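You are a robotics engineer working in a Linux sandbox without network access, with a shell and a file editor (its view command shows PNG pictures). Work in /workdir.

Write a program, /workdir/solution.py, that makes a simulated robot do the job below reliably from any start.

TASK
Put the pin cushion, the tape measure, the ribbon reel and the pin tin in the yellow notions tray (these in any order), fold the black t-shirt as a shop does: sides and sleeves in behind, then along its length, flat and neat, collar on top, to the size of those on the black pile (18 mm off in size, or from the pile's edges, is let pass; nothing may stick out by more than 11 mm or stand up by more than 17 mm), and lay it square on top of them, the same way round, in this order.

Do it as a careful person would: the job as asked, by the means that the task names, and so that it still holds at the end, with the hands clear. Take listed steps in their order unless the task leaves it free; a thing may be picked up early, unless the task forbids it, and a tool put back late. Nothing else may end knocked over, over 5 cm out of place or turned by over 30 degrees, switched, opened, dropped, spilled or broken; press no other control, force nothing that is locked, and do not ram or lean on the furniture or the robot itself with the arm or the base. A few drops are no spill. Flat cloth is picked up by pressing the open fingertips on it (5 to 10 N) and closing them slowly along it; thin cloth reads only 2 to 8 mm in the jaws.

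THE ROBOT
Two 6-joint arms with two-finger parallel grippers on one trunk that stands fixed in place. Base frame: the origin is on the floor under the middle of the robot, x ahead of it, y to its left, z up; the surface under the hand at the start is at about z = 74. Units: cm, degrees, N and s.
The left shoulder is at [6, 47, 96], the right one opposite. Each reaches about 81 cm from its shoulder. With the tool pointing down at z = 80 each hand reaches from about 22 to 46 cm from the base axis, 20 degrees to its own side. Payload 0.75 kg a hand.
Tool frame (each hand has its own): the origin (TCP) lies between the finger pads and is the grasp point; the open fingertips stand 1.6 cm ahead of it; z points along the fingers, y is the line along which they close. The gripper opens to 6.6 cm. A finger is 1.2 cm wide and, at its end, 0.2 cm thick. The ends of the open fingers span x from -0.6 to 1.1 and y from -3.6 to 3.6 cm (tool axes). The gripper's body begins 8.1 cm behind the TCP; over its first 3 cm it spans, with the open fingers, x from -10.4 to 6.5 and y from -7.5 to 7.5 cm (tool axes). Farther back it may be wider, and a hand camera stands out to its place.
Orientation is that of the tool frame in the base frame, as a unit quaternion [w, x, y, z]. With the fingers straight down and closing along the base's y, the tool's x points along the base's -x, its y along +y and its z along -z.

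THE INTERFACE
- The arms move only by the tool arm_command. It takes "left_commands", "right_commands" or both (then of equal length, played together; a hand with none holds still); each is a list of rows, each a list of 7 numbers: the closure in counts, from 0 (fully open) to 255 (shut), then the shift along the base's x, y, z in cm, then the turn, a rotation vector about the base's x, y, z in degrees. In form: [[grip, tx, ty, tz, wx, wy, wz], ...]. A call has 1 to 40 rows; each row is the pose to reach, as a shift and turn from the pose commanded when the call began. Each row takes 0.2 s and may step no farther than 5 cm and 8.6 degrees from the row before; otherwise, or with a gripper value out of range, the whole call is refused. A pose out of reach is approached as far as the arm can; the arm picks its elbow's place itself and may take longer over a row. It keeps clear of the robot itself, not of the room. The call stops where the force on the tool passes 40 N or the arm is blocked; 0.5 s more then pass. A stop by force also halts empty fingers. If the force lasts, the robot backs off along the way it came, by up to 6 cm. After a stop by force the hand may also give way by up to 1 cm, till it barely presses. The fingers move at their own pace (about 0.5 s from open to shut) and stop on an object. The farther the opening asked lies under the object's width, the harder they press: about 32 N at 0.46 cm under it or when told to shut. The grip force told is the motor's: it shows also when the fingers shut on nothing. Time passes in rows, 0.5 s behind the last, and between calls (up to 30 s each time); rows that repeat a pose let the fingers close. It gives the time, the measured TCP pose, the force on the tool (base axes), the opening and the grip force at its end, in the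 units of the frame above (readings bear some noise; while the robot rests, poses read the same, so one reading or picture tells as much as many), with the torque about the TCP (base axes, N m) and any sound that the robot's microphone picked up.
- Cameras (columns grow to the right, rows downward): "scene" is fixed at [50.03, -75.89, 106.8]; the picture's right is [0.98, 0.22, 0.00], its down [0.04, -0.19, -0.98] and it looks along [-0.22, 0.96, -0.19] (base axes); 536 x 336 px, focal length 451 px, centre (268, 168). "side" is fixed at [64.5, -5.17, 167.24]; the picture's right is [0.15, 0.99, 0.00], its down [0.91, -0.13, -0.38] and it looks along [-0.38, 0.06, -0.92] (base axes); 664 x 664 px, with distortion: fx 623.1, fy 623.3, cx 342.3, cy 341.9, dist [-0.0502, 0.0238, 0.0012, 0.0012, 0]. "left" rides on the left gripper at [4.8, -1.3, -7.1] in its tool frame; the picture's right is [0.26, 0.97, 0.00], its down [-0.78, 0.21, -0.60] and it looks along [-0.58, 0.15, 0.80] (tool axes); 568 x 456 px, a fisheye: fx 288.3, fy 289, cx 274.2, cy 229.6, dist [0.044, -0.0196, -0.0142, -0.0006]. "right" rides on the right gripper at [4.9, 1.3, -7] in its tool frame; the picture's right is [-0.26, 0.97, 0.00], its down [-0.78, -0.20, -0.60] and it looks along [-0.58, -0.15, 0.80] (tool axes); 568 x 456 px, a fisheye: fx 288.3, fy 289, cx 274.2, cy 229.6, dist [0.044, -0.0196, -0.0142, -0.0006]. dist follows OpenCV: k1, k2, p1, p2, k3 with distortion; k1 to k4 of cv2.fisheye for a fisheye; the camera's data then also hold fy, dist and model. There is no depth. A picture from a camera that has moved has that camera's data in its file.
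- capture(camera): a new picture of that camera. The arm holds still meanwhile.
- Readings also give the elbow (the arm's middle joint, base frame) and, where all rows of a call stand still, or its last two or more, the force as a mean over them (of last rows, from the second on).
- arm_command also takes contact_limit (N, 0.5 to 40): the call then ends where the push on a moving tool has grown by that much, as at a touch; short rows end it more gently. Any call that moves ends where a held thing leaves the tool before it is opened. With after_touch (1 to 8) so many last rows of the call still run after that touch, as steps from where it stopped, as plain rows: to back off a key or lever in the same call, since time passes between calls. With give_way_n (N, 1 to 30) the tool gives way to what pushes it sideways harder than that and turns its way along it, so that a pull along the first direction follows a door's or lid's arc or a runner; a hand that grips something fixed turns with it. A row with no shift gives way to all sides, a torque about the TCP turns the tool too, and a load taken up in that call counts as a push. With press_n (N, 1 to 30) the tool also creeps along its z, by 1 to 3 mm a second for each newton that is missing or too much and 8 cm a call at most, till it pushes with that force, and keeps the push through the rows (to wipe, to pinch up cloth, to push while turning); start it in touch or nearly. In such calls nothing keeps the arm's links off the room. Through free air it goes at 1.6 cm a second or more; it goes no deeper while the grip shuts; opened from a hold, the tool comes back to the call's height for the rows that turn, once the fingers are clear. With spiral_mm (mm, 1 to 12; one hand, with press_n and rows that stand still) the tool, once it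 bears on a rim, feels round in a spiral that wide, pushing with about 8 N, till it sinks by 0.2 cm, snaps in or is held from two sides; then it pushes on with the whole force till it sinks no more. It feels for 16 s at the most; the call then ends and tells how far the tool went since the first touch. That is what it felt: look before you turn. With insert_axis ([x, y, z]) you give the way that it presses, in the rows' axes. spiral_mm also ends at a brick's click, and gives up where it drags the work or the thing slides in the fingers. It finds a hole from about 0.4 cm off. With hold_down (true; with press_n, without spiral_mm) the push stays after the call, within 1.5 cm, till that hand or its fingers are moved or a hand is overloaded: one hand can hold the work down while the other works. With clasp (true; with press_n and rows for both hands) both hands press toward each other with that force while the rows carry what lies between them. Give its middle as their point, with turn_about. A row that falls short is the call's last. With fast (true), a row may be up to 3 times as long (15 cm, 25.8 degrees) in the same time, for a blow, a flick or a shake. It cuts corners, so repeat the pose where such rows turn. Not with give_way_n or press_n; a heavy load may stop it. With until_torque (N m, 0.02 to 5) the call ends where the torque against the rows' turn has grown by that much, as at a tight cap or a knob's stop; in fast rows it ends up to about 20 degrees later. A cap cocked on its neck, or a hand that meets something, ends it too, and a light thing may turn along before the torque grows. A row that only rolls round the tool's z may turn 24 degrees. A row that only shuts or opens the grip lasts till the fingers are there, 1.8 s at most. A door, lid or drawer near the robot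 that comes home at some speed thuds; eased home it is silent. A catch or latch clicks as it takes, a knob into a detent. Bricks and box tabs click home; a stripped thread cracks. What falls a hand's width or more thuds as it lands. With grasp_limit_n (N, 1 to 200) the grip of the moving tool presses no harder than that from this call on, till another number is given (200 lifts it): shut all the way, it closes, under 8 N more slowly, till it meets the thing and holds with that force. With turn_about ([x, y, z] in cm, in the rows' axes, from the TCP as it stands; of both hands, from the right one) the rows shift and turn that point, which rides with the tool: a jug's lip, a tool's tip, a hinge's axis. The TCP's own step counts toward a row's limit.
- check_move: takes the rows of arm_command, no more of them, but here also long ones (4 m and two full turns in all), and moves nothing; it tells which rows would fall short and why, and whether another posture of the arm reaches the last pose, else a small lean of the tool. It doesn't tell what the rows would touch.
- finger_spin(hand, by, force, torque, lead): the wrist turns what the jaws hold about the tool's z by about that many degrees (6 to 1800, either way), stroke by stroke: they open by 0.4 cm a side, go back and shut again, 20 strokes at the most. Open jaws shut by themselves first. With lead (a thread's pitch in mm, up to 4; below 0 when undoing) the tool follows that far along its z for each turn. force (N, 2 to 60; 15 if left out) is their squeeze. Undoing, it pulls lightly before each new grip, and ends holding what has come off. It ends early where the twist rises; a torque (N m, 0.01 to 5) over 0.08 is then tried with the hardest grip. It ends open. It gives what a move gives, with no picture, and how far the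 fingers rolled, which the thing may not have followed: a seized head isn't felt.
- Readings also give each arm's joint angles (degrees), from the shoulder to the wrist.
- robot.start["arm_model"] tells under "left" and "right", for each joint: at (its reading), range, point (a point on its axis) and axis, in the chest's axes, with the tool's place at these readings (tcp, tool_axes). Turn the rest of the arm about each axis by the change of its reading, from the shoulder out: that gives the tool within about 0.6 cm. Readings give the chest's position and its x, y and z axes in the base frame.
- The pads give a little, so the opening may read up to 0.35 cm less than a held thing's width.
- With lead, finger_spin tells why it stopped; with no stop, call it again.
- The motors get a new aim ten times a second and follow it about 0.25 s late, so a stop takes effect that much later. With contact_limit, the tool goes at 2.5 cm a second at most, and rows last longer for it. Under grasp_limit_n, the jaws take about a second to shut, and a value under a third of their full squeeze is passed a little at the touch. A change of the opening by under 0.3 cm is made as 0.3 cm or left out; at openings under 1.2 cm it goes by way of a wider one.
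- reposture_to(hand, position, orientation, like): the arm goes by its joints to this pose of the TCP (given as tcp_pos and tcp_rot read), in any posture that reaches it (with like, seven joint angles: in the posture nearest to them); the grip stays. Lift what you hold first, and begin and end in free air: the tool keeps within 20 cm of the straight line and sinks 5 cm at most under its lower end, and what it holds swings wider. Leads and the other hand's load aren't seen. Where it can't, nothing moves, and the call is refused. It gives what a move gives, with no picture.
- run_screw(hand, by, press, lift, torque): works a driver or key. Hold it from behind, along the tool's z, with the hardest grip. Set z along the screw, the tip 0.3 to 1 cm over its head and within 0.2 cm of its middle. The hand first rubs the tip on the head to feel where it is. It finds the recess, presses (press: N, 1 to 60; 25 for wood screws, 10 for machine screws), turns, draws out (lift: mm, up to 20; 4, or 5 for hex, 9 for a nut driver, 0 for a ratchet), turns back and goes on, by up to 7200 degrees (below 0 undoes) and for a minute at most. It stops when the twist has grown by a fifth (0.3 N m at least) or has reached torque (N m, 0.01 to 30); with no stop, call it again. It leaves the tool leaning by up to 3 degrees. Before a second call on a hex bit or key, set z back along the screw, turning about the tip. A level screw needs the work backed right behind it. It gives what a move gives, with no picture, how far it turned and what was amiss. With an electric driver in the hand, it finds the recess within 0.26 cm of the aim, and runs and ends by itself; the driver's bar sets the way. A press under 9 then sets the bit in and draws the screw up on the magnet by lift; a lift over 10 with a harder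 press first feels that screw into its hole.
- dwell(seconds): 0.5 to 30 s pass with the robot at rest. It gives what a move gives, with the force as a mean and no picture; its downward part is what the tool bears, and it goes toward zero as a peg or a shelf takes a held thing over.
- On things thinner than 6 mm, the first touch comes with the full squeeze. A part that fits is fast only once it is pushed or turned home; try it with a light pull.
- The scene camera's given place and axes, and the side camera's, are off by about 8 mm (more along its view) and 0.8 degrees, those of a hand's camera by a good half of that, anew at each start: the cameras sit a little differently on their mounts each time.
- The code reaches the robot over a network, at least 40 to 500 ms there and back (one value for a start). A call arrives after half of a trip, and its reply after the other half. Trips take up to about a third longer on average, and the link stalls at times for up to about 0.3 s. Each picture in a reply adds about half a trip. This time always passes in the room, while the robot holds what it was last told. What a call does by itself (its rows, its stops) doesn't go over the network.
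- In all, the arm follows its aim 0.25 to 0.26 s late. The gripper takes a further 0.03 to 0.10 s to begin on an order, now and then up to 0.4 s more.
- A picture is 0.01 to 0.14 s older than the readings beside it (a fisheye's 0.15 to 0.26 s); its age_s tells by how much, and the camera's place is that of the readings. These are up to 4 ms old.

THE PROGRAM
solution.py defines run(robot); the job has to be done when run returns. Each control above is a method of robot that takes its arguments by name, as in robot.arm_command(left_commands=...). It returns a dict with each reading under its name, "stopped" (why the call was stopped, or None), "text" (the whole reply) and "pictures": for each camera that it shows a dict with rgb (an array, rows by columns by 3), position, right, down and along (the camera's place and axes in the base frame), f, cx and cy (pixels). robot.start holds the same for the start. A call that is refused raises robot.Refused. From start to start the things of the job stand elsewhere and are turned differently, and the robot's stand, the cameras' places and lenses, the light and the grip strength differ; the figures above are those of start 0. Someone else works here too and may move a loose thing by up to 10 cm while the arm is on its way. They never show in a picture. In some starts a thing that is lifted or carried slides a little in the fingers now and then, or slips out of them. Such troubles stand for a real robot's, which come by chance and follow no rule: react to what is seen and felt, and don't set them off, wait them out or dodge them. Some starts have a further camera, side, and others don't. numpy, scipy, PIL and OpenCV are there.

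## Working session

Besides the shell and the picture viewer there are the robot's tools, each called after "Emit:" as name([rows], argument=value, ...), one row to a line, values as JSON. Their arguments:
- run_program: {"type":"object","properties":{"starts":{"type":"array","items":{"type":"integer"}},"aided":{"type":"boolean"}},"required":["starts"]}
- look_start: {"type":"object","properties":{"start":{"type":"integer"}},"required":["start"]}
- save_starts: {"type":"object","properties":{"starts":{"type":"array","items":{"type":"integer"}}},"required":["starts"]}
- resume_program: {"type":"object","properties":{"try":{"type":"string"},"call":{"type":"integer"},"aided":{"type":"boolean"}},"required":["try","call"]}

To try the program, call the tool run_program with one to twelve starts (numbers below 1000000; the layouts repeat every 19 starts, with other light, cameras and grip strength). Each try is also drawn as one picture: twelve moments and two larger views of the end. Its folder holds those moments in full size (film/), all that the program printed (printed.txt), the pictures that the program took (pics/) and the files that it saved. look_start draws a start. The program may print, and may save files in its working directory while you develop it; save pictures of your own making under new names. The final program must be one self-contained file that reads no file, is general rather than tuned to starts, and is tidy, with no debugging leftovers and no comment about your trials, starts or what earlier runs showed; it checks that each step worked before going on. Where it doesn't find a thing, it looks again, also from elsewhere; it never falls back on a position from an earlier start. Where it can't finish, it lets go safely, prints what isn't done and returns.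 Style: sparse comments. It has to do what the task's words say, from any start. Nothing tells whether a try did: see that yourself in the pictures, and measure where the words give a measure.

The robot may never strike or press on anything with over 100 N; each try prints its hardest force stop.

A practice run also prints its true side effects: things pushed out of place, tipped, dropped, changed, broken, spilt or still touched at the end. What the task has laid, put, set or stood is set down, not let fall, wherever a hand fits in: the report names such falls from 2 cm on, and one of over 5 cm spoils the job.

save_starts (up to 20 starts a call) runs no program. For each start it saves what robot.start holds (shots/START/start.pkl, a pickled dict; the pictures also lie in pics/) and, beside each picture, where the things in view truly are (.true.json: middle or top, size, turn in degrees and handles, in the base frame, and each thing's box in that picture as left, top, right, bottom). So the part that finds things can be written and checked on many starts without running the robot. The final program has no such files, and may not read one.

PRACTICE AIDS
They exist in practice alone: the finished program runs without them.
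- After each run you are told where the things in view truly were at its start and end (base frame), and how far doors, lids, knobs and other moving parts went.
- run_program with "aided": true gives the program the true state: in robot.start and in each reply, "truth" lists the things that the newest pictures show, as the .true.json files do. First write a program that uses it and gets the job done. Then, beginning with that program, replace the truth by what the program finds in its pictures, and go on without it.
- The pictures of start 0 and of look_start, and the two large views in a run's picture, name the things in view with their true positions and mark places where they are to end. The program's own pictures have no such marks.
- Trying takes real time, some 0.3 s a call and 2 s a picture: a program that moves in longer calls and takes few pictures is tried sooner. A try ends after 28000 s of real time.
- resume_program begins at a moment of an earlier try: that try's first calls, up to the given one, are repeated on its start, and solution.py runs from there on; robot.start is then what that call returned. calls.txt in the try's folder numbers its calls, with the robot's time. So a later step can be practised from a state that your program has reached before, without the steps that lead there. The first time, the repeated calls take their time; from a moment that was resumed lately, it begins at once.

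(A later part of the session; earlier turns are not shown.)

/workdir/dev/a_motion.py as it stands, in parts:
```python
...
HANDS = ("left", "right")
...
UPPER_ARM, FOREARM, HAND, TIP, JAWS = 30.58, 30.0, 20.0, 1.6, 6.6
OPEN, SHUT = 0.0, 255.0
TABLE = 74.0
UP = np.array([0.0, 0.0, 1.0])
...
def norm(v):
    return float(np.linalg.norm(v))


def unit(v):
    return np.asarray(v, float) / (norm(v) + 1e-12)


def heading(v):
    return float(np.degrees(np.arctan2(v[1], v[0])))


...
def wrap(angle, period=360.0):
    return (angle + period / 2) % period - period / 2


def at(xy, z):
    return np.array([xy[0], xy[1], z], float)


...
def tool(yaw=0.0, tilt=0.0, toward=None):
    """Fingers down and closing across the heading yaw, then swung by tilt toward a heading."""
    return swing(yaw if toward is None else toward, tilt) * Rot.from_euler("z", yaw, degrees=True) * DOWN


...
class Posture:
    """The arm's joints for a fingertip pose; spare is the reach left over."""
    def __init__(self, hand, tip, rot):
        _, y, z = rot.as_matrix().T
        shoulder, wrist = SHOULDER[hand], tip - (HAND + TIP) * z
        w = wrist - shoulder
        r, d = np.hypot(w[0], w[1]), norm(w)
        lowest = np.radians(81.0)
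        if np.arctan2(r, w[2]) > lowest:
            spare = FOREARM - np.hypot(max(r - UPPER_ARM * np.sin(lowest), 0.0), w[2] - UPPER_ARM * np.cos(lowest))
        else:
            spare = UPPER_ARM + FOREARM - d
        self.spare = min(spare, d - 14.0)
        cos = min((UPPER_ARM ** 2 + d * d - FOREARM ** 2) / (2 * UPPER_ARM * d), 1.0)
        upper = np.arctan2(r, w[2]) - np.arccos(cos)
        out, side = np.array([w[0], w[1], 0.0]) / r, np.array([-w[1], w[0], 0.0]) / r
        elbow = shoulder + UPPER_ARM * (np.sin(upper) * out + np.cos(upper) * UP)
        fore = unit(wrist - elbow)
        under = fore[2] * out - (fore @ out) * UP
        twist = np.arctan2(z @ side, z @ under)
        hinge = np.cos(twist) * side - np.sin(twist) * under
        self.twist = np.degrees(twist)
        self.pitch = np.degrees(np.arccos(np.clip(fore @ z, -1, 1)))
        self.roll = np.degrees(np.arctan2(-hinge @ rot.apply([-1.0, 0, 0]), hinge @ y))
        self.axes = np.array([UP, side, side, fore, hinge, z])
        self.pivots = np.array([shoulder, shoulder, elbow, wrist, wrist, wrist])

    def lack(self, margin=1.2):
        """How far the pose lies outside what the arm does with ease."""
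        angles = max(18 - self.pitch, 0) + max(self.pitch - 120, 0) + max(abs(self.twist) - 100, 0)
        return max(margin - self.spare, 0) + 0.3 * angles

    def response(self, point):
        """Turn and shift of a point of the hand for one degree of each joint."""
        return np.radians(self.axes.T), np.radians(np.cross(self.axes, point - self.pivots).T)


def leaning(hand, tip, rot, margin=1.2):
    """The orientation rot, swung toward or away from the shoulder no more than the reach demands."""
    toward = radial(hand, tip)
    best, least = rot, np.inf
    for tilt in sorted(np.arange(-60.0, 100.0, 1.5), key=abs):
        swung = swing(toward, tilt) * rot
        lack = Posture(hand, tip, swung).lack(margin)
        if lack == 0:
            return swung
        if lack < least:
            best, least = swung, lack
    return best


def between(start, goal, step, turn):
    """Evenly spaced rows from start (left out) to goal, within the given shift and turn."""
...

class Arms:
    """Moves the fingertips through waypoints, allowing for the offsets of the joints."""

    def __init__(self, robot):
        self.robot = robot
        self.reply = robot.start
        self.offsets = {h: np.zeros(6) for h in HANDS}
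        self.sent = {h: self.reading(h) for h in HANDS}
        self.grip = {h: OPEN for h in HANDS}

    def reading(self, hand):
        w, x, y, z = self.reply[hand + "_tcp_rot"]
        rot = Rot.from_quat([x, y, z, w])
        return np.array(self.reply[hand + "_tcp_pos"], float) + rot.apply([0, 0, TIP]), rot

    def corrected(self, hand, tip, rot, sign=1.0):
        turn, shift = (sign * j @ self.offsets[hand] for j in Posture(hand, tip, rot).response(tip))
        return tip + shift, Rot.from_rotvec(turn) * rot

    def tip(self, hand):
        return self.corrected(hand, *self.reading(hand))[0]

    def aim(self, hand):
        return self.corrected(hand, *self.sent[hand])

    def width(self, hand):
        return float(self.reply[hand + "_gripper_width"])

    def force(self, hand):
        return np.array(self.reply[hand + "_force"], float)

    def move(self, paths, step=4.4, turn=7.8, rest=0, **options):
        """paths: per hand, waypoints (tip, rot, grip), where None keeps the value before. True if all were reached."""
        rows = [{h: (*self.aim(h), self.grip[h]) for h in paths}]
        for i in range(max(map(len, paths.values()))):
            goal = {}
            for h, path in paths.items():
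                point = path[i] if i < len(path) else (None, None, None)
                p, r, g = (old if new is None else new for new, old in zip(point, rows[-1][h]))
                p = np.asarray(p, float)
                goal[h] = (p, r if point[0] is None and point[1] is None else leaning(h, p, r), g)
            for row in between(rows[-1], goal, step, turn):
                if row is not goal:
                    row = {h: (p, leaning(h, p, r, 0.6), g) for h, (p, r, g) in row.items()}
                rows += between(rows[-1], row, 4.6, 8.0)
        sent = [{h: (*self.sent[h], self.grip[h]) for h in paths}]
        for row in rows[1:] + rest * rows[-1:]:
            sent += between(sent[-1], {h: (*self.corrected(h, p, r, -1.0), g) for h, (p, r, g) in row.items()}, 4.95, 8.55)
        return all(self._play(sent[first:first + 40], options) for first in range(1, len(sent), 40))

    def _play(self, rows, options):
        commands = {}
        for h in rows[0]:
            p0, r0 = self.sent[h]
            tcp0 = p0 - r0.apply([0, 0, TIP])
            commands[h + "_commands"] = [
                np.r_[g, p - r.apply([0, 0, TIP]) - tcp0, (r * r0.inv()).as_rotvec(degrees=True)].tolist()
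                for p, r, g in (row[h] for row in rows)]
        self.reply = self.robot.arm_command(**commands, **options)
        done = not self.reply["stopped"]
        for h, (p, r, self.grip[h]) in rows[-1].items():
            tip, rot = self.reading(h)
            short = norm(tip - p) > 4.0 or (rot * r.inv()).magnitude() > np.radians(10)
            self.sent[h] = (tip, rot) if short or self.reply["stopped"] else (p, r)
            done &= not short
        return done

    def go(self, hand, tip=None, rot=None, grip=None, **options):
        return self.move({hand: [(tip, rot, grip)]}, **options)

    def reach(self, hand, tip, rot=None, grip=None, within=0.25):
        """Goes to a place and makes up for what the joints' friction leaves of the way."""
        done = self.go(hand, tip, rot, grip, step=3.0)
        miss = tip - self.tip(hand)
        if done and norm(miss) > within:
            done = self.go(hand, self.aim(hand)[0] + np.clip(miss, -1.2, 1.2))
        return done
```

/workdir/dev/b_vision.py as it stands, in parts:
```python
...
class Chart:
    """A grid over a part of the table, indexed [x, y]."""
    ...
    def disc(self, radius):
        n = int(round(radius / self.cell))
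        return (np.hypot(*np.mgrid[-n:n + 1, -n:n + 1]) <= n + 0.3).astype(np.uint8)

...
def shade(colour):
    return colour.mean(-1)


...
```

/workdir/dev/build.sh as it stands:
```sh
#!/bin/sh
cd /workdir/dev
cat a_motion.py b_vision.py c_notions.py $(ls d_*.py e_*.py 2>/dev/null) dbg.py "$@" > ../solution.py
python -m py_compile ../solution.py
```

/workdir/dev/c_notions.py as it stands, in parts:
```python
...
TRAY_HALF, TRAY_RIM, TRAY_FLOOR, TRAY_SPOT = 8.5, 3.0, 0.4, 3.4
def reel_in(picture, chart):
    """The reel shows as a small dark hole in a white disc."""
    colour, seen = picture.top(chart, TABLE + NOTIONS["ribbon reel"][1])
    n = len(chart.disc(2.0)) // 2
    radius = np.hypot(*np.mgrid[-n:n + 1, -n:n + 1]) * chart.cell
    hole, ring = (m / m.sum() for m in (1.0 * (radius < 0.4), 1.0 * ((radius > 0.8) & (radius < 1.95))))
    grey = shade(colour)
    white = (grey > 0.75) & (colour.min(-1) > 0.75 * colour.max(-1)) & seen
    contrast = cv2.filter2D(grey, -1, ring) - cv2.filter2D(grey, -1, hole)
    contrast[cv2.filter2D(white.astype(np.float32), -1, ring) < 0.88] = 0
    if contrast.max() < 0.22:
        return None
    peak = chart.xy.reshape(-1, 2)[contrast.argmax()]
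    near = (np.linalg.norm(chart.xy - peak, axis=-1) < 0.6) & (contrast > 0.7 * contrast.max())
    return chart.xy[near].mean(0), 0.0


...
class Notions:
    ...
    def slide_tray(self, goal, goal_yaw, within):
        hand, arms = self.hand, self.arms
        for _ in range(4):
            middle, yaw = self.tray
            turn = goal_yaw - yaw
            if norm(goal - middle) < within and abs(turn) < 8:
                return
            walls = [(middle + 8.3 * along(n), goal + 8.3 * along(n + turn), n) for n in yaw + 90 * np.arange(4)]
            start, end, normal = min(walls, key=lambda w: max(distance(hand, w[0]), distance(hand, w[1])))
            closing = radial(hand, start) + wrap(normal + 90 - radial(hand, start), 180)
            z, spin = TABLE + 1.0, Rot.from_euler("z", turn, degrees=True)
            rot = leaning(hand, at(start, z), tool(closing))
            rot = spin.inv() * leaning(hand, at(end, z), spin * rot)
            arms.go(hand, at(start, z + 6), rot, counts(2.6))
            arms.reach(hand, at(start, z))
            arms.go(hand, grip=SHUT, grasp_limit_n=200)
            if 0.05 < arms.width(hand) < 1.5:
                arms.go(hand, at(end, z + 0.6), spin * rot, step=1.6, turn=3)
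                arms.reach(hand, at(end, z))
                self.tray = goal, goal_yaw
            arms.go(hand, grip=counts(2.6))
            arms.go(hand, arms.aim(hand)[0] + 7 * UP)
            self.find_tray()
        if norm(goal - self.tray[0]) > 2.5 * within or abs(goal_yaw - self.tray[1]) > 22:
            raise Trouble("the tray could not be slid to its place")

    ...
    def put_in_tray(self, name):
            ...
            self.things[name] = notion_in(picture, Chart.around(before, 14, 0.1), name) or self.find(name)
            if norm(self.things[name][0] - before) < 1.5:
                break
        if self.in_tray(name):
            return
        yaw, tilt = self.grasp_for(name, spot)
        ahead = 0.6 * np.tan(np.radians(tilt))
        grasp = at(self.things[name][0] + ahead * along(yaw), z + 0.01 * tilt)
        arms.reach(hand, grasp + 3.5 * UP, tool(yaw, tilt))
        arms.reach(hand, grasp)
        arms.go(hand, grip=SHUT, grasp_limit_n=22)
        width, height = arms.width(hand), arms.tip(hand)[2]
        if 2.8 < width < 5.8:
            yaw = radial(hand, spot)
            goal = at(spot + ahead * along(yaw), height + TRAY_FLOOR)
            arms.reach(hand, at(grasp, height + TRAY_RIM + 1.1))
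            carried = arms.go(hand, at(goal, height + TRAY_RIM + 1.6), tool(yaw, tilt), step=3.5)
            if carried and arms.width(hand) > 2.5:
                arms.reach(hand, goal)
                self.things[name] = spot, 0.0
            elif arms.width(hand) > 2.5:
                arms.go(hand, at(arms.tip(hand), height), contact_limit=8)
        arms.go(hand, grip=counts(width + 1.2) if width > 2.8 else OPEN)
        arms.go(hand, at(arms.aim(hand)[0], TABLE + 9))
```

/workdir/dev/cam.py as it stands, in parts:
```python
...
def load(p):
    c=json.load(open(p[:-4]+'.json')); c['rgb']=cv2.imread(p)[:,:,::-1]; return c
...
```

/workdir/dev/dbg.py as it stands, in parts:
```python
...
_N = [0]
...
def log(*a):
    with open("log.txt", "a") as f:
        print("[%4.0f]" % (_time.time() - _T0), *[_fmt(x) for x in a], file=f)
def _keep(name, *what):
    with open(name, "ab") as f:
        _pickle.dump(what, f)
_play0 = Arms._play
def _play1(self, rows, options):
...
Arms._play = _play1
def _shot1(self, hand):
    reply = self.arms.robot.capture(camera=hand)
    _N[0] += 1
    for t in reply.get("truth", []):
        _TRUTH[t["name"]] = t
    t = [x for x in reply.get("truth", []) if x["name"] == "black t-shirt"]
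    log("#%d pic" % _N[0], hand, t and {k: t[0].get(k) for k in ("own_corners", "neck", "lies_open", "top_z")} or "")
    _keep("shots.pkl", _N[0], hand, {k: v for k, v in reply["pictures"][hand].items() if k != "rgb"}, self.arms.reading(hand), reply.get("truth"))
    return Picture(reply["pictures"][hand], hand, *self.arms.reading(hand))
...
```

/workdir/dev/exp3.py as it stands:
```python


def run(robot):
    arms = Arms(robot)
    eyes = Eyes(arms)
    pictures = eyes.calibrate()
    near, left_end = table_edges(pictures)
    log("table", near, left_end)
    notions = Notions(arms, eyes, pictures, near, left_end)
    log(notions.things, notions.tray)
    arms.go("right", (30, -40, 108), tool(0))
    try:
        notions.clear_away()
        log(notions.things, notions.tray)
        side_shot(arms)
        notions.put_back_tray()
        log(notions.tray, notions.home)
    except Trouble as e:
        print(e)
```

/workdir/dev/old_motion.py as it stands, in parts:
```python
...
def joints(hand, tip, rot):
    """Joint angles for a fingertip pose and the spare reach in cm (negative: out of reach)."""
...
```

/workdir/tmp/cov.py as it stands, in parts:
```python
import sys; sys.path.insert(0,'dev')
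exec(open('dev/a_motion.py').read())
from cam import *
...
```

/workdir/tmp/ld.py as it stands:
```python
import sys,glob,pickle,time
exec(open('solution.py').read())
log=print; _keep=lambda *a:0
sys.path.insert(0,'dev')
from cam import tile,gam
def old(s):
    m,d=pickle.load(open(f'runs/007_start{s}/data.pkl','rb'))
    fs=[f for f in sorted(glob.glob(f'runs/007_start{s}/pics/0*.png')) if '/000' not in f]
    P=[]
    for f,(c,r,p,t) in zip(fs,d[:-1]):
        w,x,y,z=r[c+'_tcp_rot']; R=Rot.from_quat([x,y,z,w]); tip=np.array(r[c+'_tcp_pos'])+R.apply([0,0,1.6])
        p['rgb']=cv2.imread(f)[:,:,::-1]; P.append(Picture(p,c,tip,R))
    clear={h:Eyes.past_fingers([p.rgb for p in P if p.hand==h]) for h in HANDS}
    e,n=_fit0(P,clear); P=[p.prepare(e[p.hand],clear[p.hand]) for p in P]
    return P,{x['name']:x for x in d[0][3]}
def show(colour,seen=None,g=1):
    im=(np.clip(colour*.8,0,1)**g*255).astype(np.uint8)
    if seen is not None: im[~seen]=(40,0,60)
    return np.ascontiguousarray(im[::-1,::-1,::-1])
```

View /workdir/tmp/a.png

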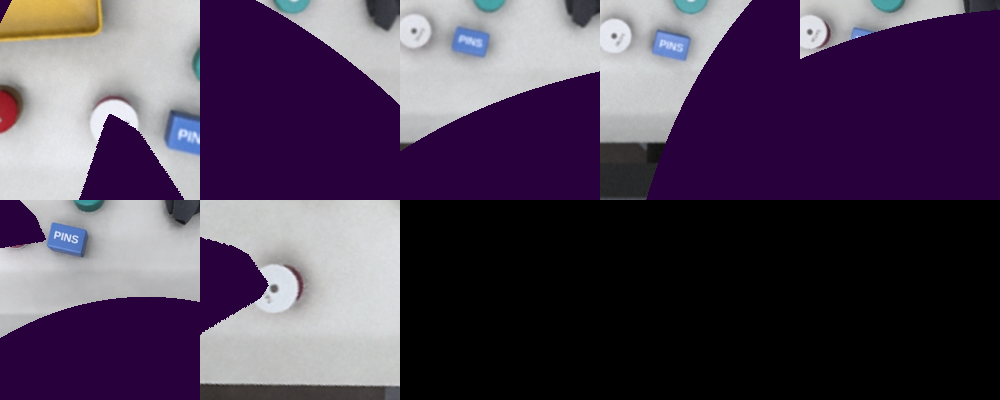

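```bash
cd /workdir; python - <<'E'
s=open('dev/c_notions.py').read()
old=s[s.index('    hole, ring = (m / m.sum()'):s.index('    if contrast.max() < 0.22')]
new='''    hole, rim, disc = radius < 0.35, (radius > 0.7) & (radius < 0.95), (radius > 0.7) & (radius < 1.95)
    grey = shade(colour)
    white = (grey > 0.75) & (colour.min(-1) > 0.75 * colour.max(-1)) & seen
    contrast = cv2.erode(grey, rim.astype(np.uint8)) - cv2.filter2D(grey, -1, hole / hole.sum())
    contrast[~seen | (cv2.filter2D(white.astype(np.float32), -1, disc / disc.sum()) < 0.85)] = 0
'''
s=s.replace(old,new).replace('contrast.max() < 0.22','contrast.max() < 0.15').replace("near = (np.linalg.norm(chart.xy - peak, axis=-1) < 0.6) & (contrast > 0.7 * contrast.max())","near = (np.linalg.norm(chart.xy - peak, axis=-1) < 0.6) & (contrast > 0.5 * contrast.max())")
open('dev/c_notions.py','w').write(s)
E
dev/build.sh exp3.py; cat > tmp/t.py <<'E'
exec(open('tmp/ld.py').read())
for s in (0,3,8,12):
    P,T=old(s)
    ch=Chart(24,82,-25,54,.2)
    r=[reel_in(p,ch) for p in P]
    print([None if x is None else round(norm(x[0]-T['ribbon reel']['centre'][:2]),1) for x in r])
E
python tmp/t.py
```

```text
[0.4, 0.4, 0.4, 0.4, None, None, 0.3, 0.3, None, 0.3, 0.4, None, 0.4, 0.3, None, 0.4, 0.4, 0.4, None]
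[0.7, None, 0.7, 0.7, None, None, 0.7, None, 0.6, 0.5, 0.6, None, 0.6, 0.6, None, 0.5, 0.6, 0.6, None]
[0.5, 0.5, 0.5, None, 0.5, None, 0.3, 0.3, 0.7, 0.3, 0.3, None, 1.2, 0.0, None, 0.6, 0.6, 0.3, None]
[0.5, None, 0.6, 0.6, 0.5, None, 0.5, 0.6, 0.6, 0.6, 0.7, 0.7, 0.5, 0.5, 0.6, 0.5, 0.7, 0.3, 0.5]
```

Emit:
run_program(starts=[1,4,12,15], aided=true)

```text
start 1: the program ran to its end; ended at 173 s after 110 calls; force stops 0; side effects: none; picture: runs/008_start1/film.png
truly, at the start (base frame, cm): pin cushion middle [52.1, 26.9, 75.6], turned -74.0 degrees; yellow notions tray top [65.8, 16.6, 74.4], turned 86.0 degrees; tape measure middle [50.6, 7.1, 75.0], turned -40.0 degrees; ribbon reel middle [36.3, 27.0, 75.1], turned -54.0 degrees; pin tin middle [30.4, 12.7, 75.0], turned -86.0 degrees; black t-shirt middle [47.7, -14.0, 77.0], its own corners (two of the hem, then the upper outer ends) [[40.9, -9.6, 74.2], [45.7, -16.4, 74.4], [43.8, -21.8, 74.1], [45.3, -3.8, 74.1]], the middle of its top edge [56.2, -19.5, 74.9], 18% lying open
truly, at the end (base frame, cm): pin cushion middle [70.0, 12.9, 76.0], turned -63.0 degrees; yellow notions tray top [66.3, 16.4, 74.4], turned 86.0 degrees; tape measure middle [70.4, 20.0, 75.4], turned -4.0 degrees; ribbon reel middle [63.7, 13.4, 75.5], turned -33.0 degrees; pin tin middle [63.6, 20.3, 75.4], turned -7.0 degrees; black t-shirt middle [47.7, -14.0, 77.0], its own corners (two of the hem, then the upper outer ends) [[40.9, -9.6, 74.2], [45.7, -16.4, 74.4], [43.8, -21.8, 74.1], [45.3, -3.8, 74.1]], the middle of its top edge [56.2, -19.5, 74.9], 18% lying open; notions tray middle [66.3, 16.4, 75.5], turned -94.0 degrees; folded black t-shirt middle [44.3, -55.8, 79.2], turned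 -94.0 degrees; folded black t-shirt middle [44.5, -56.7, 77.1], turned -93.0 degrees; folded black t-shirt middle [45.1, -56.4, 75.0], turned -95.0 degrees

start 4: the program ran to its end; ended at 146 s after 114 calls; force stops 0; side effects: none; picture: runs/008_start4/film.png
truly, at the start (base frame, cm): pin cushion middle [43.3, 22.3, 75.6], turned -124.0 degrees; yellow notions tray top [62.5, 7.5, 74.4], turned 89.0 degrees; tape measure middle [36.3, 7.7, 75.0], turned -33.0 degrees; ribbon reel middle [34.8, 20.1, 75.1], turned -114.0 degrees; pin tin middle [47.8, 2.2, 75.0], turned -110.0 degrees; black t-shirt middle [52.1, -31.8, 77.0], its own corners (two of the hem, then the upper outer ends) [[44.0, -32.1, 74.2], [51.8, -34.9, 74.4], [53.3, -40.4, 74.1], [44.2, -24.8, 74.1]], the middle of its top edge [62.3, -31.4, 74.9], 18% lying open; notions tray middle [62.5, 7.5, 75.5], turned -91.0 degrees
truly, at the end (base frame, cm): pin cushion middle [66.7, 4.1, 76.0], turned -100.0 degrees; yellow notions tray top [62.6, 7.6, 74.4], turned 90.0 degrees; tape measure middle [66.9, 11.1, 75.4], turned 20.0 degrees; ribbon reel middle [59.8, 4.3, 75.5], turned -82.0 degrees; pin tin middle [59.4, 11.0, 75.4], turned -95.0 degrees; black t-shirt middle [52.1, -31.8, 77.0], its own corners (two of the hem, then the upper outer ends) [[44.0, -32.1, 74.2], [51.8, -34.9, 74.4], [53.3, -40.4, 74.1], [44.2, -24.8, 74.1]], the middle of its top edge [62.3, -31.4, 74.9], 18% lying open; notions tray middle [62.6, 7.6, 75.5], turned -90.0 degrees; folded black t-shirt middle [54.2, -58.6, 79.2], turned -102.0 degrees

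start 12: the program ran to its end; ended at 160 s after 121 calls; force stops 0; side effects: none; picture: runs/008_start12/film.png
truly, at the start (base frame, cm): pin cushion middle [39.6, 26.7, 75.6], turned -80.0 degrees; yellow notions tray top [58.1, 24.5, 74.4], turned 63.0 degrees; tape measure middle [30.6, 8.0, 75.0], turned -65.0 degrees; ribbon reel middle [33.3, 19.4, 75.1], turned -96.0 degrees; pin tin middle [41.5, 5.8, 75.0], turned -82.0 degrees; black t-shirt middle [51.2, -27.8, 77.0], its own corners (two of the hem, then the upper outer ends) [[43.7, -25.1, 74.2], [49.9, -30.5, 74.4], [49.3, -36.2, 74.1], [46.5, -18.4, 74.1]], the middle of its top edge [60.9, -31.1, 74.9], 18% lying open; notions tray middle [58.1, 24.5, 75.5], turned -117.0 degrees
truly, at the end (base frame, cm): pin cushion middle [60.5, 19.7, 76.0], turned -79.0 degrees; yellow notions tray top [58.2, 24.5, 74.4], turned 63.0 degrees; tape measure middle [63.3, 25.9, 75.4], turned -37.0 degrees; ribbon reel middle [53.9, 22.9, 75.5], turned -87.0 degrees; pin tin middle [56.9, 29.0, 75.4], turned -31.0 degrees; black t-shirt middle [51.2, -27.8, 77.0], its own corners (two of the hem, then the upper outer ends) [[43.7, -25.1, 74.2], [49.9, -30.5, 74.4], [49.3, -36.2, 74.1], [46.5, -18.4, 74.1]], the middle of its top edge [60.9, -31.1, 74.9], 18% lying open; notions tray middle [58.2, 24.5, 75.5], turned -117.0 degrees; folded black t-shirt middle [46.2, -64.0, 79.2], turned -58.0 degrees; folded black t-shirt middle [46.7, -64.5, 77.1], turned -57.0 degrees

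start 15: the program ran to its end; ended at 129 s after 110 calls; force stops 0; side effects: none; picture: runs/008_start15/film.png
truly, at the start (base frame, cm): pin cushion middle [33.7, 22.6, 75.6], turned -94.0 degrees; yellow notions tray top [61.4, 16.3, 74.4], turned 113.0 degrees; tape measure middle [41.5, 24.4, 75.0], turned -9.0 degrees; ribbon reel middle [45.3, 38.1, 75.1], turned -70.0 degrees; pin tin middle [36.1, 15.4, 75.0], turned 12.0 degrees; black t-shirt middle [54.7, -13.5, 77.0], its own corners (two of the hem, then the upper outer ends) [[47.1, -11.1, 74.2], [53.5, -16.3, 74.4], [53.1, -22.0, 74.1], [49.6, -4.3, 74.1]], the middle of its top edge [64.5, -16.5, 74.9], 18% lying open; notions tray middle [61.4, 16.3, 75.5], turned -67.0 degrees
truly, at the end (base frame, cm): pin cushion middle [66.7, 15.1, 76.0], turned -49.0 degrees; yellow notions tray top [62.0, 16.2, 74.4], turned 113.0 degrees; tape measure middle [64.4, 21.4, 75.4], turned 41.0 degrees; ribbon reel middle [60.7, 12.0, 75.5], turned -47.0 degrees; pin tin middle [57.9, 18.3, 75.4], turned 108.0 degrees; black t-shirt middle [54.7, -13.5, 77.0], its own corners (two of the hem, then the upper outer ends) [[47.1, -11.1, 74.2], [53.5, -16.3, 74.4], [53.1, -22.0, 74.1], [49.6, -4.3, 74.1]], the middle of its top edge [64.5, -16.5, 74.9], 18% lying open; notions tray middle [62.0, 16.2, 75.5], turned -67.0 degrees
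```

```bash
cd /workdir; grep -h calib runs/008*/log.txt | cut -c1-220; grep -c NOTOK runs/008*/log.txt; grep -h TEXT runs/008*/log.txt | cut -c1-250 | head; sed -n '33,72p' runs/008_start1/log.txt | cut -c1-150
```

```text
[  64] calib 515 {'left': [-0.12, 0.11, -0.29, 0.31, 2.93, 6.29, 0.44, -0.2, 0.21, -0.49, 0.42, 0.53], 'right': [-0.9, -0.57, 0.57, 3.14, 1.84, 0.14, 0.02, -0.1, 0.0, 0.34, 0.12, -0.1]}
[  61] calib 481 {'left': [0.73, -0.02, 0.04, 0.12, 1.76, -0.01, -0.0, 0.26, -0.07, -0.06, 0.48, 0.31], 'right': [-0.01, -0.07, -0.27, 1.89, -0.9, -0.22, -0.16, 0.36, -0.03, 0.07, 0.16, -0.43]}
[  53] calib 537 {'left': [-0.81, -0.18, -0.38, 2.71, -0.78, -0.94, 0.18, 0.46, -0.02, -0.01, -0.06, 0.82], 'right': [-0.39, -0.09, -0.0, 0.55, -1.21, -1.99, 0.06, -0.16, -0.1, 0.62, 0.29, -0.45]}
[  57] calib 572 {'left': [0.68, -0.19, 0.34, 0.7, 0.37, -0.2, 0.03, -0.04, -0.04, -0.1, 0.22, -0.5], 'right': [0.78, 0.38, -0.4, 0.54, -2.64, -0.6, 0.32, -0.37, -0.01, 0.86, 0.15, -0.69]}
runs/008_start1/log.txt:0
runs/008_start12/log.txt:0
runs/008_start15/log.txt:0
runs/008_start4/log.txt:0
[  64] calib 515 {'left': [-0.12, 0.11, -0.29, 0.31, 2.93, 6.29, 0.44, -0.2, 0.21, -0.49, 0.42, 0.53], 'right': [-0.9, -0.57, 0.57, 3.14, 1.84, 0.14, 
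[  64] table 23.25 55.75
[  66] {'pin cushion': [[51.23, 26.82], -90.0], 'tape measure': [[49.63, 7.25], -90.0], 'ribbon reel': [[35.45, 26.95], 0.0], 'pin tin': [[29.62, 12.6
[  71] #25 t=40.2 r 6 to [30.0, -40.0, 107.9] tilt 3 err [0.24, 0.29, 0.56] F [2.5, -0.1, 1.3] w 6.59   
[  74] #26 t=43.4 l 11 to [62.5, 17.0, 95.0] tilt 25 err [-0.23, 0.45, -0.53] F [-5.2, 1.9, -0.8] w 6.59   
[  76] #27 pic left {'own_corners': [[40.9, -9.6, 74.2], [45.7, -16.4, 74.4], [43.8, -21.8, 74.1], [45.3, -3.8, 74.1]], 'neck': [56.2, -19.5, 74.9], '
[  79] #28 t=47.2 l 12 to [57.3, 17.0, 81.0] tilt 5 err [-0.31, 0.32, -0.16] F [-1.8, 0.1, 1.6] w 2.6   
[  81] #29 t=48.5 l 2 to [57.3, 17.0, 75.0] tilt 5 err [-0.3, 0.34, 0.06] F [-1.2, -0.3, 0.7] w 2.6   
[  82] #30 t=49.6 l 1 to [57.6, 16.7, 74.9] tilt 7 err [-0.39, 0.45, -0.44] F [1.8, -0.8, 1.4] w 2.6   
[  84] #31 t=50.7 l 1 to [57.6, 16.6, 74.8] tilt 7 err [-0.29, 0.41, -0.36] F [1.1, -1.0, 4.5] w 0.25 {'grasp_limit_n': 200}  
[  90] #32 t=54.6 l 15 to [55.7, 40.0, 75.6] tilt 5 err [-0.81, 0.02, -1.1] F [3.9, -1.4, -1.4] w 0.23   
[  93] #33 t=55.7 l 1 to [55.7, 40.0, 75.0] tilt 5 err [-0.72, 0.04, -0.5] F [2.2, 0.0, -2.4] w 0.23   
[  95] #34 t=56.8 l 1 to [56.4, 40.0, 75.4] tilt 5 err [-0.7, 0.01, -0.23] F [-3.7, 0.3, 0.0] w 0.23   
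[  97] #35 t=58.3 l 1 to [56.4, 40.0, 75.4] tilt 5 err [-0.67, 0.17, -0.16] F [0.1, -0.3, 1.3] w 2.62   
[  98] #36 t=59.6 l 2 to [56.4, 39.9, 82.3] tilt 5 err [-0.84, 0.21, -1.54] F [0.9, -0.7, -1.8] w 2.62   
[ 103] #37 t=63.7 l 16 to [61.1, 39.3, 95.0] tilt 2 err [-0.14, 0.07, -0.17] F [-6.6, 0.7, -2.2] w 6.59   
[ 105] #38 pic left {'own_corners': [[40.9, -9.6, 74.2], [45.7, -16.4, 74.4], [43.8, -21.8, 74.1], [45.3, -3.8, 74.1]], 'neck': [56.2, -19.5, 74.9], '
[ 108] #39 t=66.8 l 8 to [48.9, 27.9, 84.2] tilt 17 err [-0.4, 0.36, -0.9] F [3.8, -0.9, -0.7] w 6.59   
[ 111] #40 pic left {'own_corners': [[40.9, -9.6, 74.2], [45.7, -16.4, 74.4], [43.8, -21.8, 74.1], [45.3, -3.8, 74.1]], 'neck': [56.2, -19.5, 74.9], '
[ 113] #41 t=69.0 l 3 to [51.4, 26.9, 78.2] tilt 17 err [-0.69, 0.39, -0.03] F [-1.7, -0.2, 0.7] w 6.59   
[ 114] #42 t=70.0 l 1 to [52.1, 26.6, 78.2] tilt 17 err [-0.46, 0.38, -0.02] F [-3.0, 1.3, 0.6] w 6.59   
[ 116] #43 t=71.4 l 2 to [51.4, 26.9, 74.7] tilt 17 err [-0.14, 0.34, 0.37] F [0.8, -1.2, 2.2] w 6.59   
[ 117] #44 t=72.4 l 1 to [51.5, 26.6, 74.3] tilt 17 err [-0.67, 0.5, -0.0] F [-1.8, 1.7, 1.6] w 6.59   
[ 119] #45 t=74.0 l 1 to [51.5, 26.6, 74.2] tilt 17 err [-0.54, 0.35, 0.06] F [-4.6, 2.1, 2.4] w 4.45 {'grasp_limit_n': 22}  
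[ 122] #46 t=75.3 l 2 to [51.4, 26.9, 78.4] tilt 17 err [-0.65, 0.28, -1.2] F [1.8, -0.8, -2.3] w 4.45   
[ 123] #47 t=76.4 l 1 to [52.0, 26.7, 79.5] tilt 17 err [-0.94, 0.41, -1.48] F [0.6, 0.2, -2.2] w 4.45   
[ 126] #48 t=78.5 l 6 to [68.2, 36.6, 78.9] tilt 17 err [-0.52, 0.25, -0.49] F [-4.5, 1.5, 0.1] w 4.45   
[ 129] #49 t=79.8 l 2 to [68.2, 36.6, 74.7] tilt 17 err [-0.34, 0.24, 0.07] F [-0.6, -0.5, 3.8] w 4.45   
[ 130] #50 t=80.9 l 1 to [68.6, 36.3, 74.6] tilt 17 err [-0.35, 0.38, 0.16] F [-6.0, 1.2, 3.8] w 4.45   
[ 132] #51 t=82.0 l 1 to [68.6, 36.3, 74.5] tilt 17 err [-0.23, 0.37, 0.16] F [-4.6, 1.0, 5.7] w 5.64   
[ 134] #52 t=83.4 l 2 to [68.6, 36.3, 83.0] tilt 17 err [-0.83, 0.3, -2.43] F [1.5, 0.7, -1.4] w 5.64   
[ 137] #53 t=86.6 l 11 to [48.1, 8.6, 84.3] tilt 14 err [-0.73, 0.36, -1.58] F [0.9, -0.1, -1.4] w 6.59   
[ 139] #54 pic left {'own_corners': [[40.9, -9.6, 74.2], [45.7, -16.4, 74.4], [43.8, -21.8, 74.1], [45.3, -3.8, 74.1]], 'neck': [56.2, -19.5, 74.9], '
[ 141] #55 t=88.8 l 3 to [49.9, 7.2, 78.1] tilt 14 err [-0.69, 0.43, -0.34] F [-3.3, 2.9, 1.0] w 6.59   
[ 142] #56 t=89.8 l 1 to [50.5, 6.7, 78.4] tilt 14 err [-0.59, 0.36, -0.33] F [-4.0, 2.6, 0.9] w 6.59   
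[ 144] #57 t=91.3 l 2 to [49.9, 7.2, 74.6] tilt 14 err [-0.27, 0.32, 0.03] F [0.5, -0.4, 0.5] w 6.59   
[ 145] #58 t=92.3 l 1 to [50.1, 6.9, 74.6] tilt 14 err [-0.34, 0.52, -0.21] F [-4.0, 3.2, 1.1] w 6.59   
[ 147] #59 t=93.9 l 1 to [50.1, 6.9, 74.6] tilt 14 err [-0.29, 0.52, -0.25] F [-3.1, 2.6, 0.9] w 4.85 {'grasp_limit_n': 22}  
[ 149] #60 t=95.2 l 2 to [49.9, 7.2, 78.4] tilt 14 err [-0.47, 0.63, -1.79] F [3.2, -3.8, -1.4] w 4.85   
[ 150] #61 t=96.4 l 1 to [50.3, 6.6, 79.5] tilt 14 err [-0.49, 0.8, -1.46] F [0.9, -0.4, -0.4] w 4.85   
```

```bash
cd /workdir; cat > tmp/fr.py <<'E'
exec(open('tmp/ld.py').read())
def recs(f):
    out=[]
    with open(f,'rb') as fh:
        while True:
            try: out.append(pickle.load(fh))
            except EOFError: return out
def angles(h,tip,rot):
    P=Posture(h,tip,rot); s,e,w=P.pivots[1:4]
    up=np.degrees(np.arccos(unit(e-s)[2])*np.sign((e-s)[:2]@(w-s)[:2])); fo=np.degrees(np.arccos(unit(w-e)[2]))
    return np.array([heading(w-s),up,fo-up,-P.twist,P.pitch,P.roll])
if __name__=='__main__':
  for d in sorted(glob.glob('runs/008*')):
    X=[];Y=[];TA=[]; hist={h:[] for h in HANDS}
    for n,before,rows,rep,sent,grip in recs(d+'/moves.pkl'):
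        for h in rows[0]:
            if not hist[h]: hist[h].append(angles(h,*before[h]))
            hist[h]+=[angles(h,*r[h][:2]) for r in rows]
            w,x,y,z=rep[h+'_tcp_rot']; R=Rot.from_quat([x,y,z,w]); tip=np.array(rep[h+'_tcp_pos'])+R.apply([0,0,1.6])
            if h=='left' and tip[2]>76.2:
                H=np.array(hist[h]); X.append(H); Y.append(angles(h,tip,R)-H[-1])
    Y=np.array(Y); out=[]
    for j in range(6):
        best=None
        for b in np.arange(.05,2.5,.05):
            pr=[]
            for H in X:
                q=H[0,j]
                for c in H[:,j]: q=min(max(q,c-b),c+b)
                pr.append(q-H[-1,j])
            r=Y[:,j]-pr; sc=np.std(r)
            if best is None or sc<best[0]: best=(sc,b,r.mean())
        out.append('j%d sd %.2f->%.2f b %.2f m %.2f'%(j,Y[:,j].std(),*best))
    print(d[-7:],len(Y),' | '.join(out))
E
python tmp/fr.py
```

```text
_start1 45 j0 sd 0.19->0.19 b 0.05 m 0.43 | j1 sd 0.90->0.49 b 0.80 m 0.14 | j2 sd 1.01->0.88 b 0.55 m 0.79 | j3 sd 0.57->0.54 b 0.25 m 1.04 | j4 sd 0.88->0.80 b 0.40 m 0.07 | j5 sd 0.64->0.64 b 0.05 m 0.96
start12 50 j0 sd 0.26->0.24 b 0.15 m 0.23 | j1 sd 0.85->0.55 b 0.75 m 0.27 | j2 sd 1.09->1.02 b 0.45 m 0.41 | j3 sd 0.61->0.56 b 0.80 m 0.65 | j4 sd 0.79->0.72 b 0.35 m 0.30 | j5 sd 0.72->0.71 b 0.10 m 0.74
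start15 45 j0 sd 0.19->0.19 b 0.05 m 0.23 | j1 sd 0.86->0.42 b 0.75 m 0.05 | j2 sd 0.84->0.70 b 0.60 m 0.82 | j3 sd 0.47->0.43 b 0.50 m 0.52 | j4 sd 0.66->0.55 b 0.40 m -0.08 | j5 sd 0.49->0.49 b 0.05 m 0.50
_start4 47 j0 sd 0.20->0.20 b 0.10 m 0.23 | j1 sd 0.98->0.62 b 0.80 m 0.24 | j2 sd 1.14->1.07 b 0.40 m 0.41 | j3 sd 0.52->0.49 b 0.20 m 0.81 | j4 sd 0.92->0.88 b 0.30 m 0.24 | j5 sd 0.62->0.62 b 0.10 m 0.63
```

```bash
cd /workdir; cat > tmp/fr2.py <<'E'
exec(open('tmp/fr.py').read().split("if __name__")[0])
def ang(h,tip,rot):
    P=Posture(h,tip,rot); s,e,w=P.pivots[1:4]
    up=np.degrees(np.arctan2((e-s)[:2]@unit((w-s)[:2]),(e-s)[2])); fo=np.degrees(np.arccos(unit(w-e)[2]))
    return np.array([heading(w-s),up,fo-up,P.twist,P.pitch,P.roll])
p0=np.array([45,10,85.]); r0=tool(-20,15); P=Posture('left',p0,r0); Jw,Jp=P.response(p0)
print(np.round([ang('left',p0+Jp[:,j]*.1,Rot.from_rotvec(Jw[:,j]*.1)*r0)-ang('left',p0,r0) for j in range(6)],2).diagonal())
for d in sorted(glob.glob('runs/008*')):
  for hh in HANDS:
    H=[];I=[];E=[];J=[];TA=[]
    for n,before,rows,rep,sent,grip in recs(d+'/moves.pkl'):
        if hh in rows[0]:
            h=hh
            if not H: H.append(ang(h,*before[h]))
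            H+=[ang(h,*r[h][:2]) for r in rows]
            w,x,y,z=rep[h+'_tcp_rot']; R=Rot.from_quat([x,y,z,w]); tip=np.array(rep[h+'_tcp_pos'])+R.apply([0,0,1.6])
            if tip[2]>76.2:
                p,r,_=rows[-1][h]; P=Posture(h,p,r); Jw,Jp=P.response(p)
                I.append(len(H)-1); E.append(np.r_[tip-p,(R*r.inv()).as_rotvec()*15]); J.append(np.vstack([Jp,Jw*15]))
                TA.append((np.cross(p-14*r.apply([0,0,1])-P.pivots,-UP)*P.axes).sum(1)/[1,40,30,8,8,1])
    if hh=='right': continue
    H=np.array(H);E=np.array(E);J=np.array(J);TA=np.array(TA)
    def pred(v):
        b=np.abs(v[:6]); q=H[0].copy(); L=[]
        for c in H: q=np.clip(q,c-b,c+b); L.append(q-c)
        lag=np.array(L)[I]+v[6:12]*TA
        return np.einsum('nij,nj->ni',J,lag)+v[12:18]
    f=least_squares(lambda v:np.r_[(pred(v)-E).ravel(),.05*v[6:12]],np.r_[[.5]*6,np.zeros(12)],diff_step=1e-2,max_nfev=30)
    print(d[-7:],'sd',np.round(E.std(0)[:3],2),'->',np.round((pred(f.x)-E).std(0),2),'\n    b',np.round(np.abs(f.x[:6]),2),'sag',np.round(f.x[6:12],2),'c',np.round(f.x[12:],2))
E
python tmp/fr2.py
```

```text
[0.1 0.1 0.1 0.1 0.1 0.1]
_start1 sd [0.27 0.2  0.83] -> [0.09 0.09 0.16 0.07 0.15 0.05] 
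    b [0.06 0.8  0.32 0.11 0.2  0.13] sag [0.   1.   0.18 1.39 0.12 0.  ] c [-0.13  0.15  0.61 -0.21  0.01 -0.01]
start12 sd [0.31 0.29 0.74] -> [0.12 0.16 0.18 0.11 0.15 0.07] 
    b [0.03 0.78 0.33 0.52 0.16 0.1 ] sag [-0.    0.96  0.35  0.45  0.98  0.  ] c [ 0.02 -0.03  0.66 -0.18 -0.06 -0.02]
start15 sd [0.28 0.22 0.86] -> [0.11 0.1  0.15 0.07 0.12 0.05] 
    b [0.04 0.85 0.42 0.21 0.34 0.07] sag [ 0.    0.88  0.44  0.53 -0.08 -0.  ] c [-0.04  0.01  0.59 -0.17 -0.09  0.02]
_start4 sd [0.33 0.26 0.89] -> [0.11 0.09 0.12 0.08 0.15 0.06] 
    b [0.1  0.85 0.34 0.09 0.2  0.09] sag [0.   1.08 0.17 0.76 0.42 0.  ] c [-0.04 -0.04  0.85 -0.23 -0.06 -0.02]
```

```bash
cd /workdir; python - <<'E'
s=open('dev/a_motion.py').read()
old=s[s.index("        self.twist = np.degrees(twist)"):s.index("    def lack(self")]
new='''        roll = np.arctan2(hinge @ x, hinge @ y)
        bend = np.arccos(fore[2]) - upper
        self.angles = np.degrees([np.arctan2(w[1], w[0]), upper, bend, twist, np.arccos(np.clip(fore @ z, -1, 1)), roll])
        self.axes = np.array([UP, side, side, fore, hinge, z])
        self.pivots = np.array([shoulder, shoulder, elbow, wrist, wrist, wrist])
        self.tip, self.rot = tip, rot

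'''
s=s.replace(old,new).replace("_, y, z = rot.as_matrix().T","x, y, z = rot.as_matrix().T")
s=s.replace('''        angles = max(18 - self.pitch, 0) + max(self.pitch - 120, 0) + max(abs(self.twist) - 100, 0)
        return max(margin - self.spare, 0) + 0.3 * angles
''','''        twist, pitch = self.angles[3:5]
        return max(margin - self.spare, 0) + 0.3 * (max(18 - pitch, 0) + max(pitch - 119, 0) + max(abs(twist) - 100, 0))
''')
s=s.replace('''

def leaning(''','''
    def changed(self, by):
        """The fingertip pose after small changes of the joints."""
        turn, shift = self.response(self.tip)
        return self.tip + shift @ by, Rot.from_rotvec(turn @ by) * self.rot

    def sag(self):
        """How far the soft joints give under the hand's weight."""
        lever = self.tip - self.rot.apply([0, 0, 14.0]) - self.pivots
        return SOFTNESS * (np.cross(lever, -UP) * self.axes).sum(1)


def leaning(''')
s=s.replace('''OPEN, SHUT = 0.0, 255.0
''','''SOFTNESS = np.array([0, 0.025, 0.009, 0.1, 0.04, 0])
FRICTION = np.array([0.05, 0.8, 0.35, 0.2, 0.2, 0.1])
OPEN, SHUT = 0.0, 255.0
''')
s=s[:s.index("class Arms:")]+'''class Arms:
    """Moves the fingertips through waypoints, allowing for the joints' offsets, sag and friction."""

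    def __init__(self, robot):
        self.robot = robot
        self.reply = robot.start
        self.offsets = {h: np.zeros(6) for h in HANDS}
        self.grip = {h: OPEN for h in HANDS}
        self.aim, self.sent, self.lead = {}, {}, {}
        for h in HANDS:
            self.take_over(h)

    def take_over(self, hand):
        """Goes on from where the hand has got to."""
        posture = Posture(hand, *self.reading(hand))
        self.aim[hand], self.sent[hand] = posture.changed(self.offsets[hand]), posture.changed(-posture.sag())
        self.lead[hand] = np.zeros(6)

    def reading(self, hand):
        w, x, y, z = self.reply[hand + "_tcp_rot"]
        rot = Rot.from_quat([x, y, z, w])
        return np.array(self.reply[hand + "_tcp_pos"], float) + rot.apply([0, 0, TIP]), rot

    def tip(self, hand):
        return Posture(hand, *self.reading(hand)).changed(self.offsets[hand])[0]

    def width(self, hand):
        return float(self.reply[hand + "_gripper_width"])

    def force(self, hand):
        return np.array(self.reply[hand + "_force"], float)

    def move(self, paths, step=4.2, turn=7.5, rest=0, **options):
        """paths: per hand, waypoints (tip, rot, grip), where None keeps the value before. True if all were reached."""
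        rows = [{h: (*self.aim[h], self.grip[h]) for h in paths}]
        for i in range(max(map(len, paths.values()))):
            goal = {}
            for h, path in paths.items():
                point = path[i] if i < len(path) else (None, None, None)
                p, r, g = (old if new is None else new for new, old in zip(point, rows[-1][h]))
                p = np.asarray(p, float)
                goal[h] = (p, r if point[0] is None and point[1] is None else leaning(h, p, r), g)
            for row in between(rows[-1], goal, step, turn):
                if row is not goal:
                    row = {h: (p, leaning(h, p, r, 0.6), g) for h, (p, r, g) in row.items()}
                rows += between(rows[-1], row, 4.6, 8.0)
        sent = [{h: (*self.sent[h], self.grip[h]) for h in paths}]
        angles = {h: Posture(h, *self.aim[h]).angles for h in paths}
        for row in rows[1:] + rest * rows[-1:]:
            command = {}
            for h, (p, r, g) in row.items():
                posture = Posture(h, p, r)
                self.lead[h] = np.clip(self.lead[h] + wrap(posture.angles - angles[h]) / 0.3, -1, 1)
                angles[h], self.aim[h] = posture.angles, (p, r)
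                command[h] = (*posture.changed(FRICTION * self.lead[h] - posture.sag() - self.offsets[h]), g)
            sent += between(sent[-1], command, 4.95, 8.55)
        done = all(self.play(sent[first:first + 40], options) for first in range(1, len(sent), 40))
        if not done:
            for h in paths:
                self.take_over(h)
        return done

    def play(self, rows, options):
        commands = {}
        for h in rows[0]:
            p0, r0 = self.sent[h]
            tcp0 = p0 - r0.apply([0, 0, TIP])
            commands[h + "_commands"] = [
                np.r_[g, p - r.apply([0, 0, TIP]) - tcp0, (r * r0.inv()).as_rotvec(degrees=True)].tolist()
                for p, r, g in (row[h] for row in rows)]
        self.reply = self.robot.arm_command(**commands, **options)
        done = not self.reply["stopped"]
        for h, (p, r, self.grip[h]) in rows[-1].items():
            tip, rot = self.reading(h)
            self.sent[h] = p, r
            done &= norm(tip - p) < 4.5 and (rot * r.inv()).magnitude() < np.radians(11)
        return done

    def go(self, hand, tip=None, rot=None, grip=None, **options):
        return self.move({hand: [(tip, rot, grip)]}, **options)

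    def reach(self, hand, tip, rot=None, grip=None, within=0.35):
        """Goes to a place and makes up for what is left of the way."""
        done = self.go(hand, tip, rot, grip, step=3.0)
        miss = tip - self.tip(hand)
        if done and norm(miss) > within:
            done = self.go(hand, tip + np.clip(miss, -1, 1))
        return done
'''
open('dev/a_motion.py','w').write(s)
s=open('dev/c_notions.py').read()
s=s.replace("arms.aim(hand)[0]","arms.aim[hand][0]")
s=s.replace('''            arms.reach(hand, at(grasp, height + TRAY_RIM + 1.1))
            carried = arms.go(hand, at(goal, height + TRAY_RIM + 1.6), tool(yaw, tilt), step=3.5)
''','''            over = height + TRAY_RIM + 1.2
            carried = arms.move({hand: [(at(grasp, over), None, None), (at(goal, over), tool(yaw, tilt), None)]}, step=3.2)
''').replace("arms.reach(hand, goal)\n","arms.go(hand, goal - 0.15 * UP, step=2)\n").replace("arms.reach(hand, grasp + 3.5 * UP, tool(yaw, tilt))\n        arms.reach(hand, grasp)","arms.reach(hand, grasp + 3.5 * UP, tool(yaw, tilt))\n        arms.go(hand, arms.aim[hand][0] - 3.5 * UP, step=2)")
open('dev/c_notions.py','w').write(s)
s=open('dev/dbg.py').read()
old=s[s.index("_play0 = Arms._play"):s.index("def _shot1")]
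new='''_play0 = Arms.play
_STATE = {}
def _snapshot():
    out = {}
    for k, o in _STATE.items():
        out[k] = {a: v for a, v in vars(o).items() if a not in ("robot", "reply", "arms", "eyes", "clear", "check", "chart", "pictures", "notions")}
    _keep("state.pkl", _N[0], out)
def _play1(self, rows, options):
    before = dict(self.sent)
    ok = _play0(self, rows, options)
    _N[0] += 1
    for h in rows[-1]:
        p, r = self.aim[h]
        log("#%d t=%.1f" % (_N[0], self.reply["time_s"]), h[0], len(rows), "to", np.round(p, 1), "tilt %d" % np.degrees(np.arccos(min(1, -r.as_matrix()[2, 2]))), "err", np.round(self.tip(h) - p, 1),
            "F", np.round(self.reply[h + "_force"]).astype(int), "w", self.width(h), options or "", self.reply["stopped"] or "", "" if ok else "NOTOK")
    if not ok or "out of reach" in self.reply["text"] or "sound" in self.reply["text"]:
        log("TEXT", [l for l in self.reply["text"].split("\\n") if not l.startswith(("left_", "right_", "chest", "time_s", "left j", "right j"))])
    _keep("moves.pkl", _N[0], before, rows, {k: v for k, v in self.reply.items() if k not in ("pictures", "truth")}, dict(self.sent), dict(self.grip))
    _snapshot()
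    return ok
Arms.play = _play1
'''
s=s.replace(old,new)
open('dev/dbg.py','w').write(s)
E
grep -n "arms.offsets" dev/b_vision.py; head -c 600 runs/008_start1/calls.txt; tail -3 runs/008_start1/calls.txt; tail -3 runs/008_start1/log.txt | cut -c1-100; ls runs/008_start1
```

```text
161:        self.arms.offsets = {h: self.errors[h][:6] for h in HANDS}
1 3.6 s arm_command
2 4.0 s capture
3 4.5 s capture
4 8.0 s arm_command
5 8.4 s capture
6 8.9 s capture
7 12.6 s arm_command
8 13.0 s capture
9 13.6 s capture
10 16.5 s arm_command
11 16.9 s capture
12 17.5 s capture
13 21.6 s arm_command
14 22.0 s capture
15 22.5 s capture
16 26.4 s arm_command
17 26.7 s capture
18 27.3 s capture
19 30.1 s arm_command
20 30.5 s capture
21 31.0 s capture
22 33.9 s arm_command
23 34.3 s capture
24 34.9 s capture
25 40.2 s arm_command
26 43.4 s arm_command
27 43.8 s capture
28 47.2 s arm_command
29 48.5 s arm_command
30 49.6 s arm_command
31 50.7 s arm_command
3108 168.4 s arm_command
109 172.1 s arm_command
110 172.5 s capture
[ 255] #109 t=172.1 l 14 to [62.6, 16.8, 95.0] tilt 25 err [-0.19, 0.31, -2.02] F [-0.6, -0.1, -2.2]
[ 256] #110 pic left {'own_corners': [[40.9, -9.6, 74.2], [45.7, -16.4, 74.4], [43.8, -21.8, 74.1], 
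[ 256] [[66.13, 16.29], -3.99] [[65.6, 16.44], -3.81]
calib.pkl
calls.txt
film
film.png
log.txt
moves.pkl
pics
printed.txt
shots.pkl
solution.py
```

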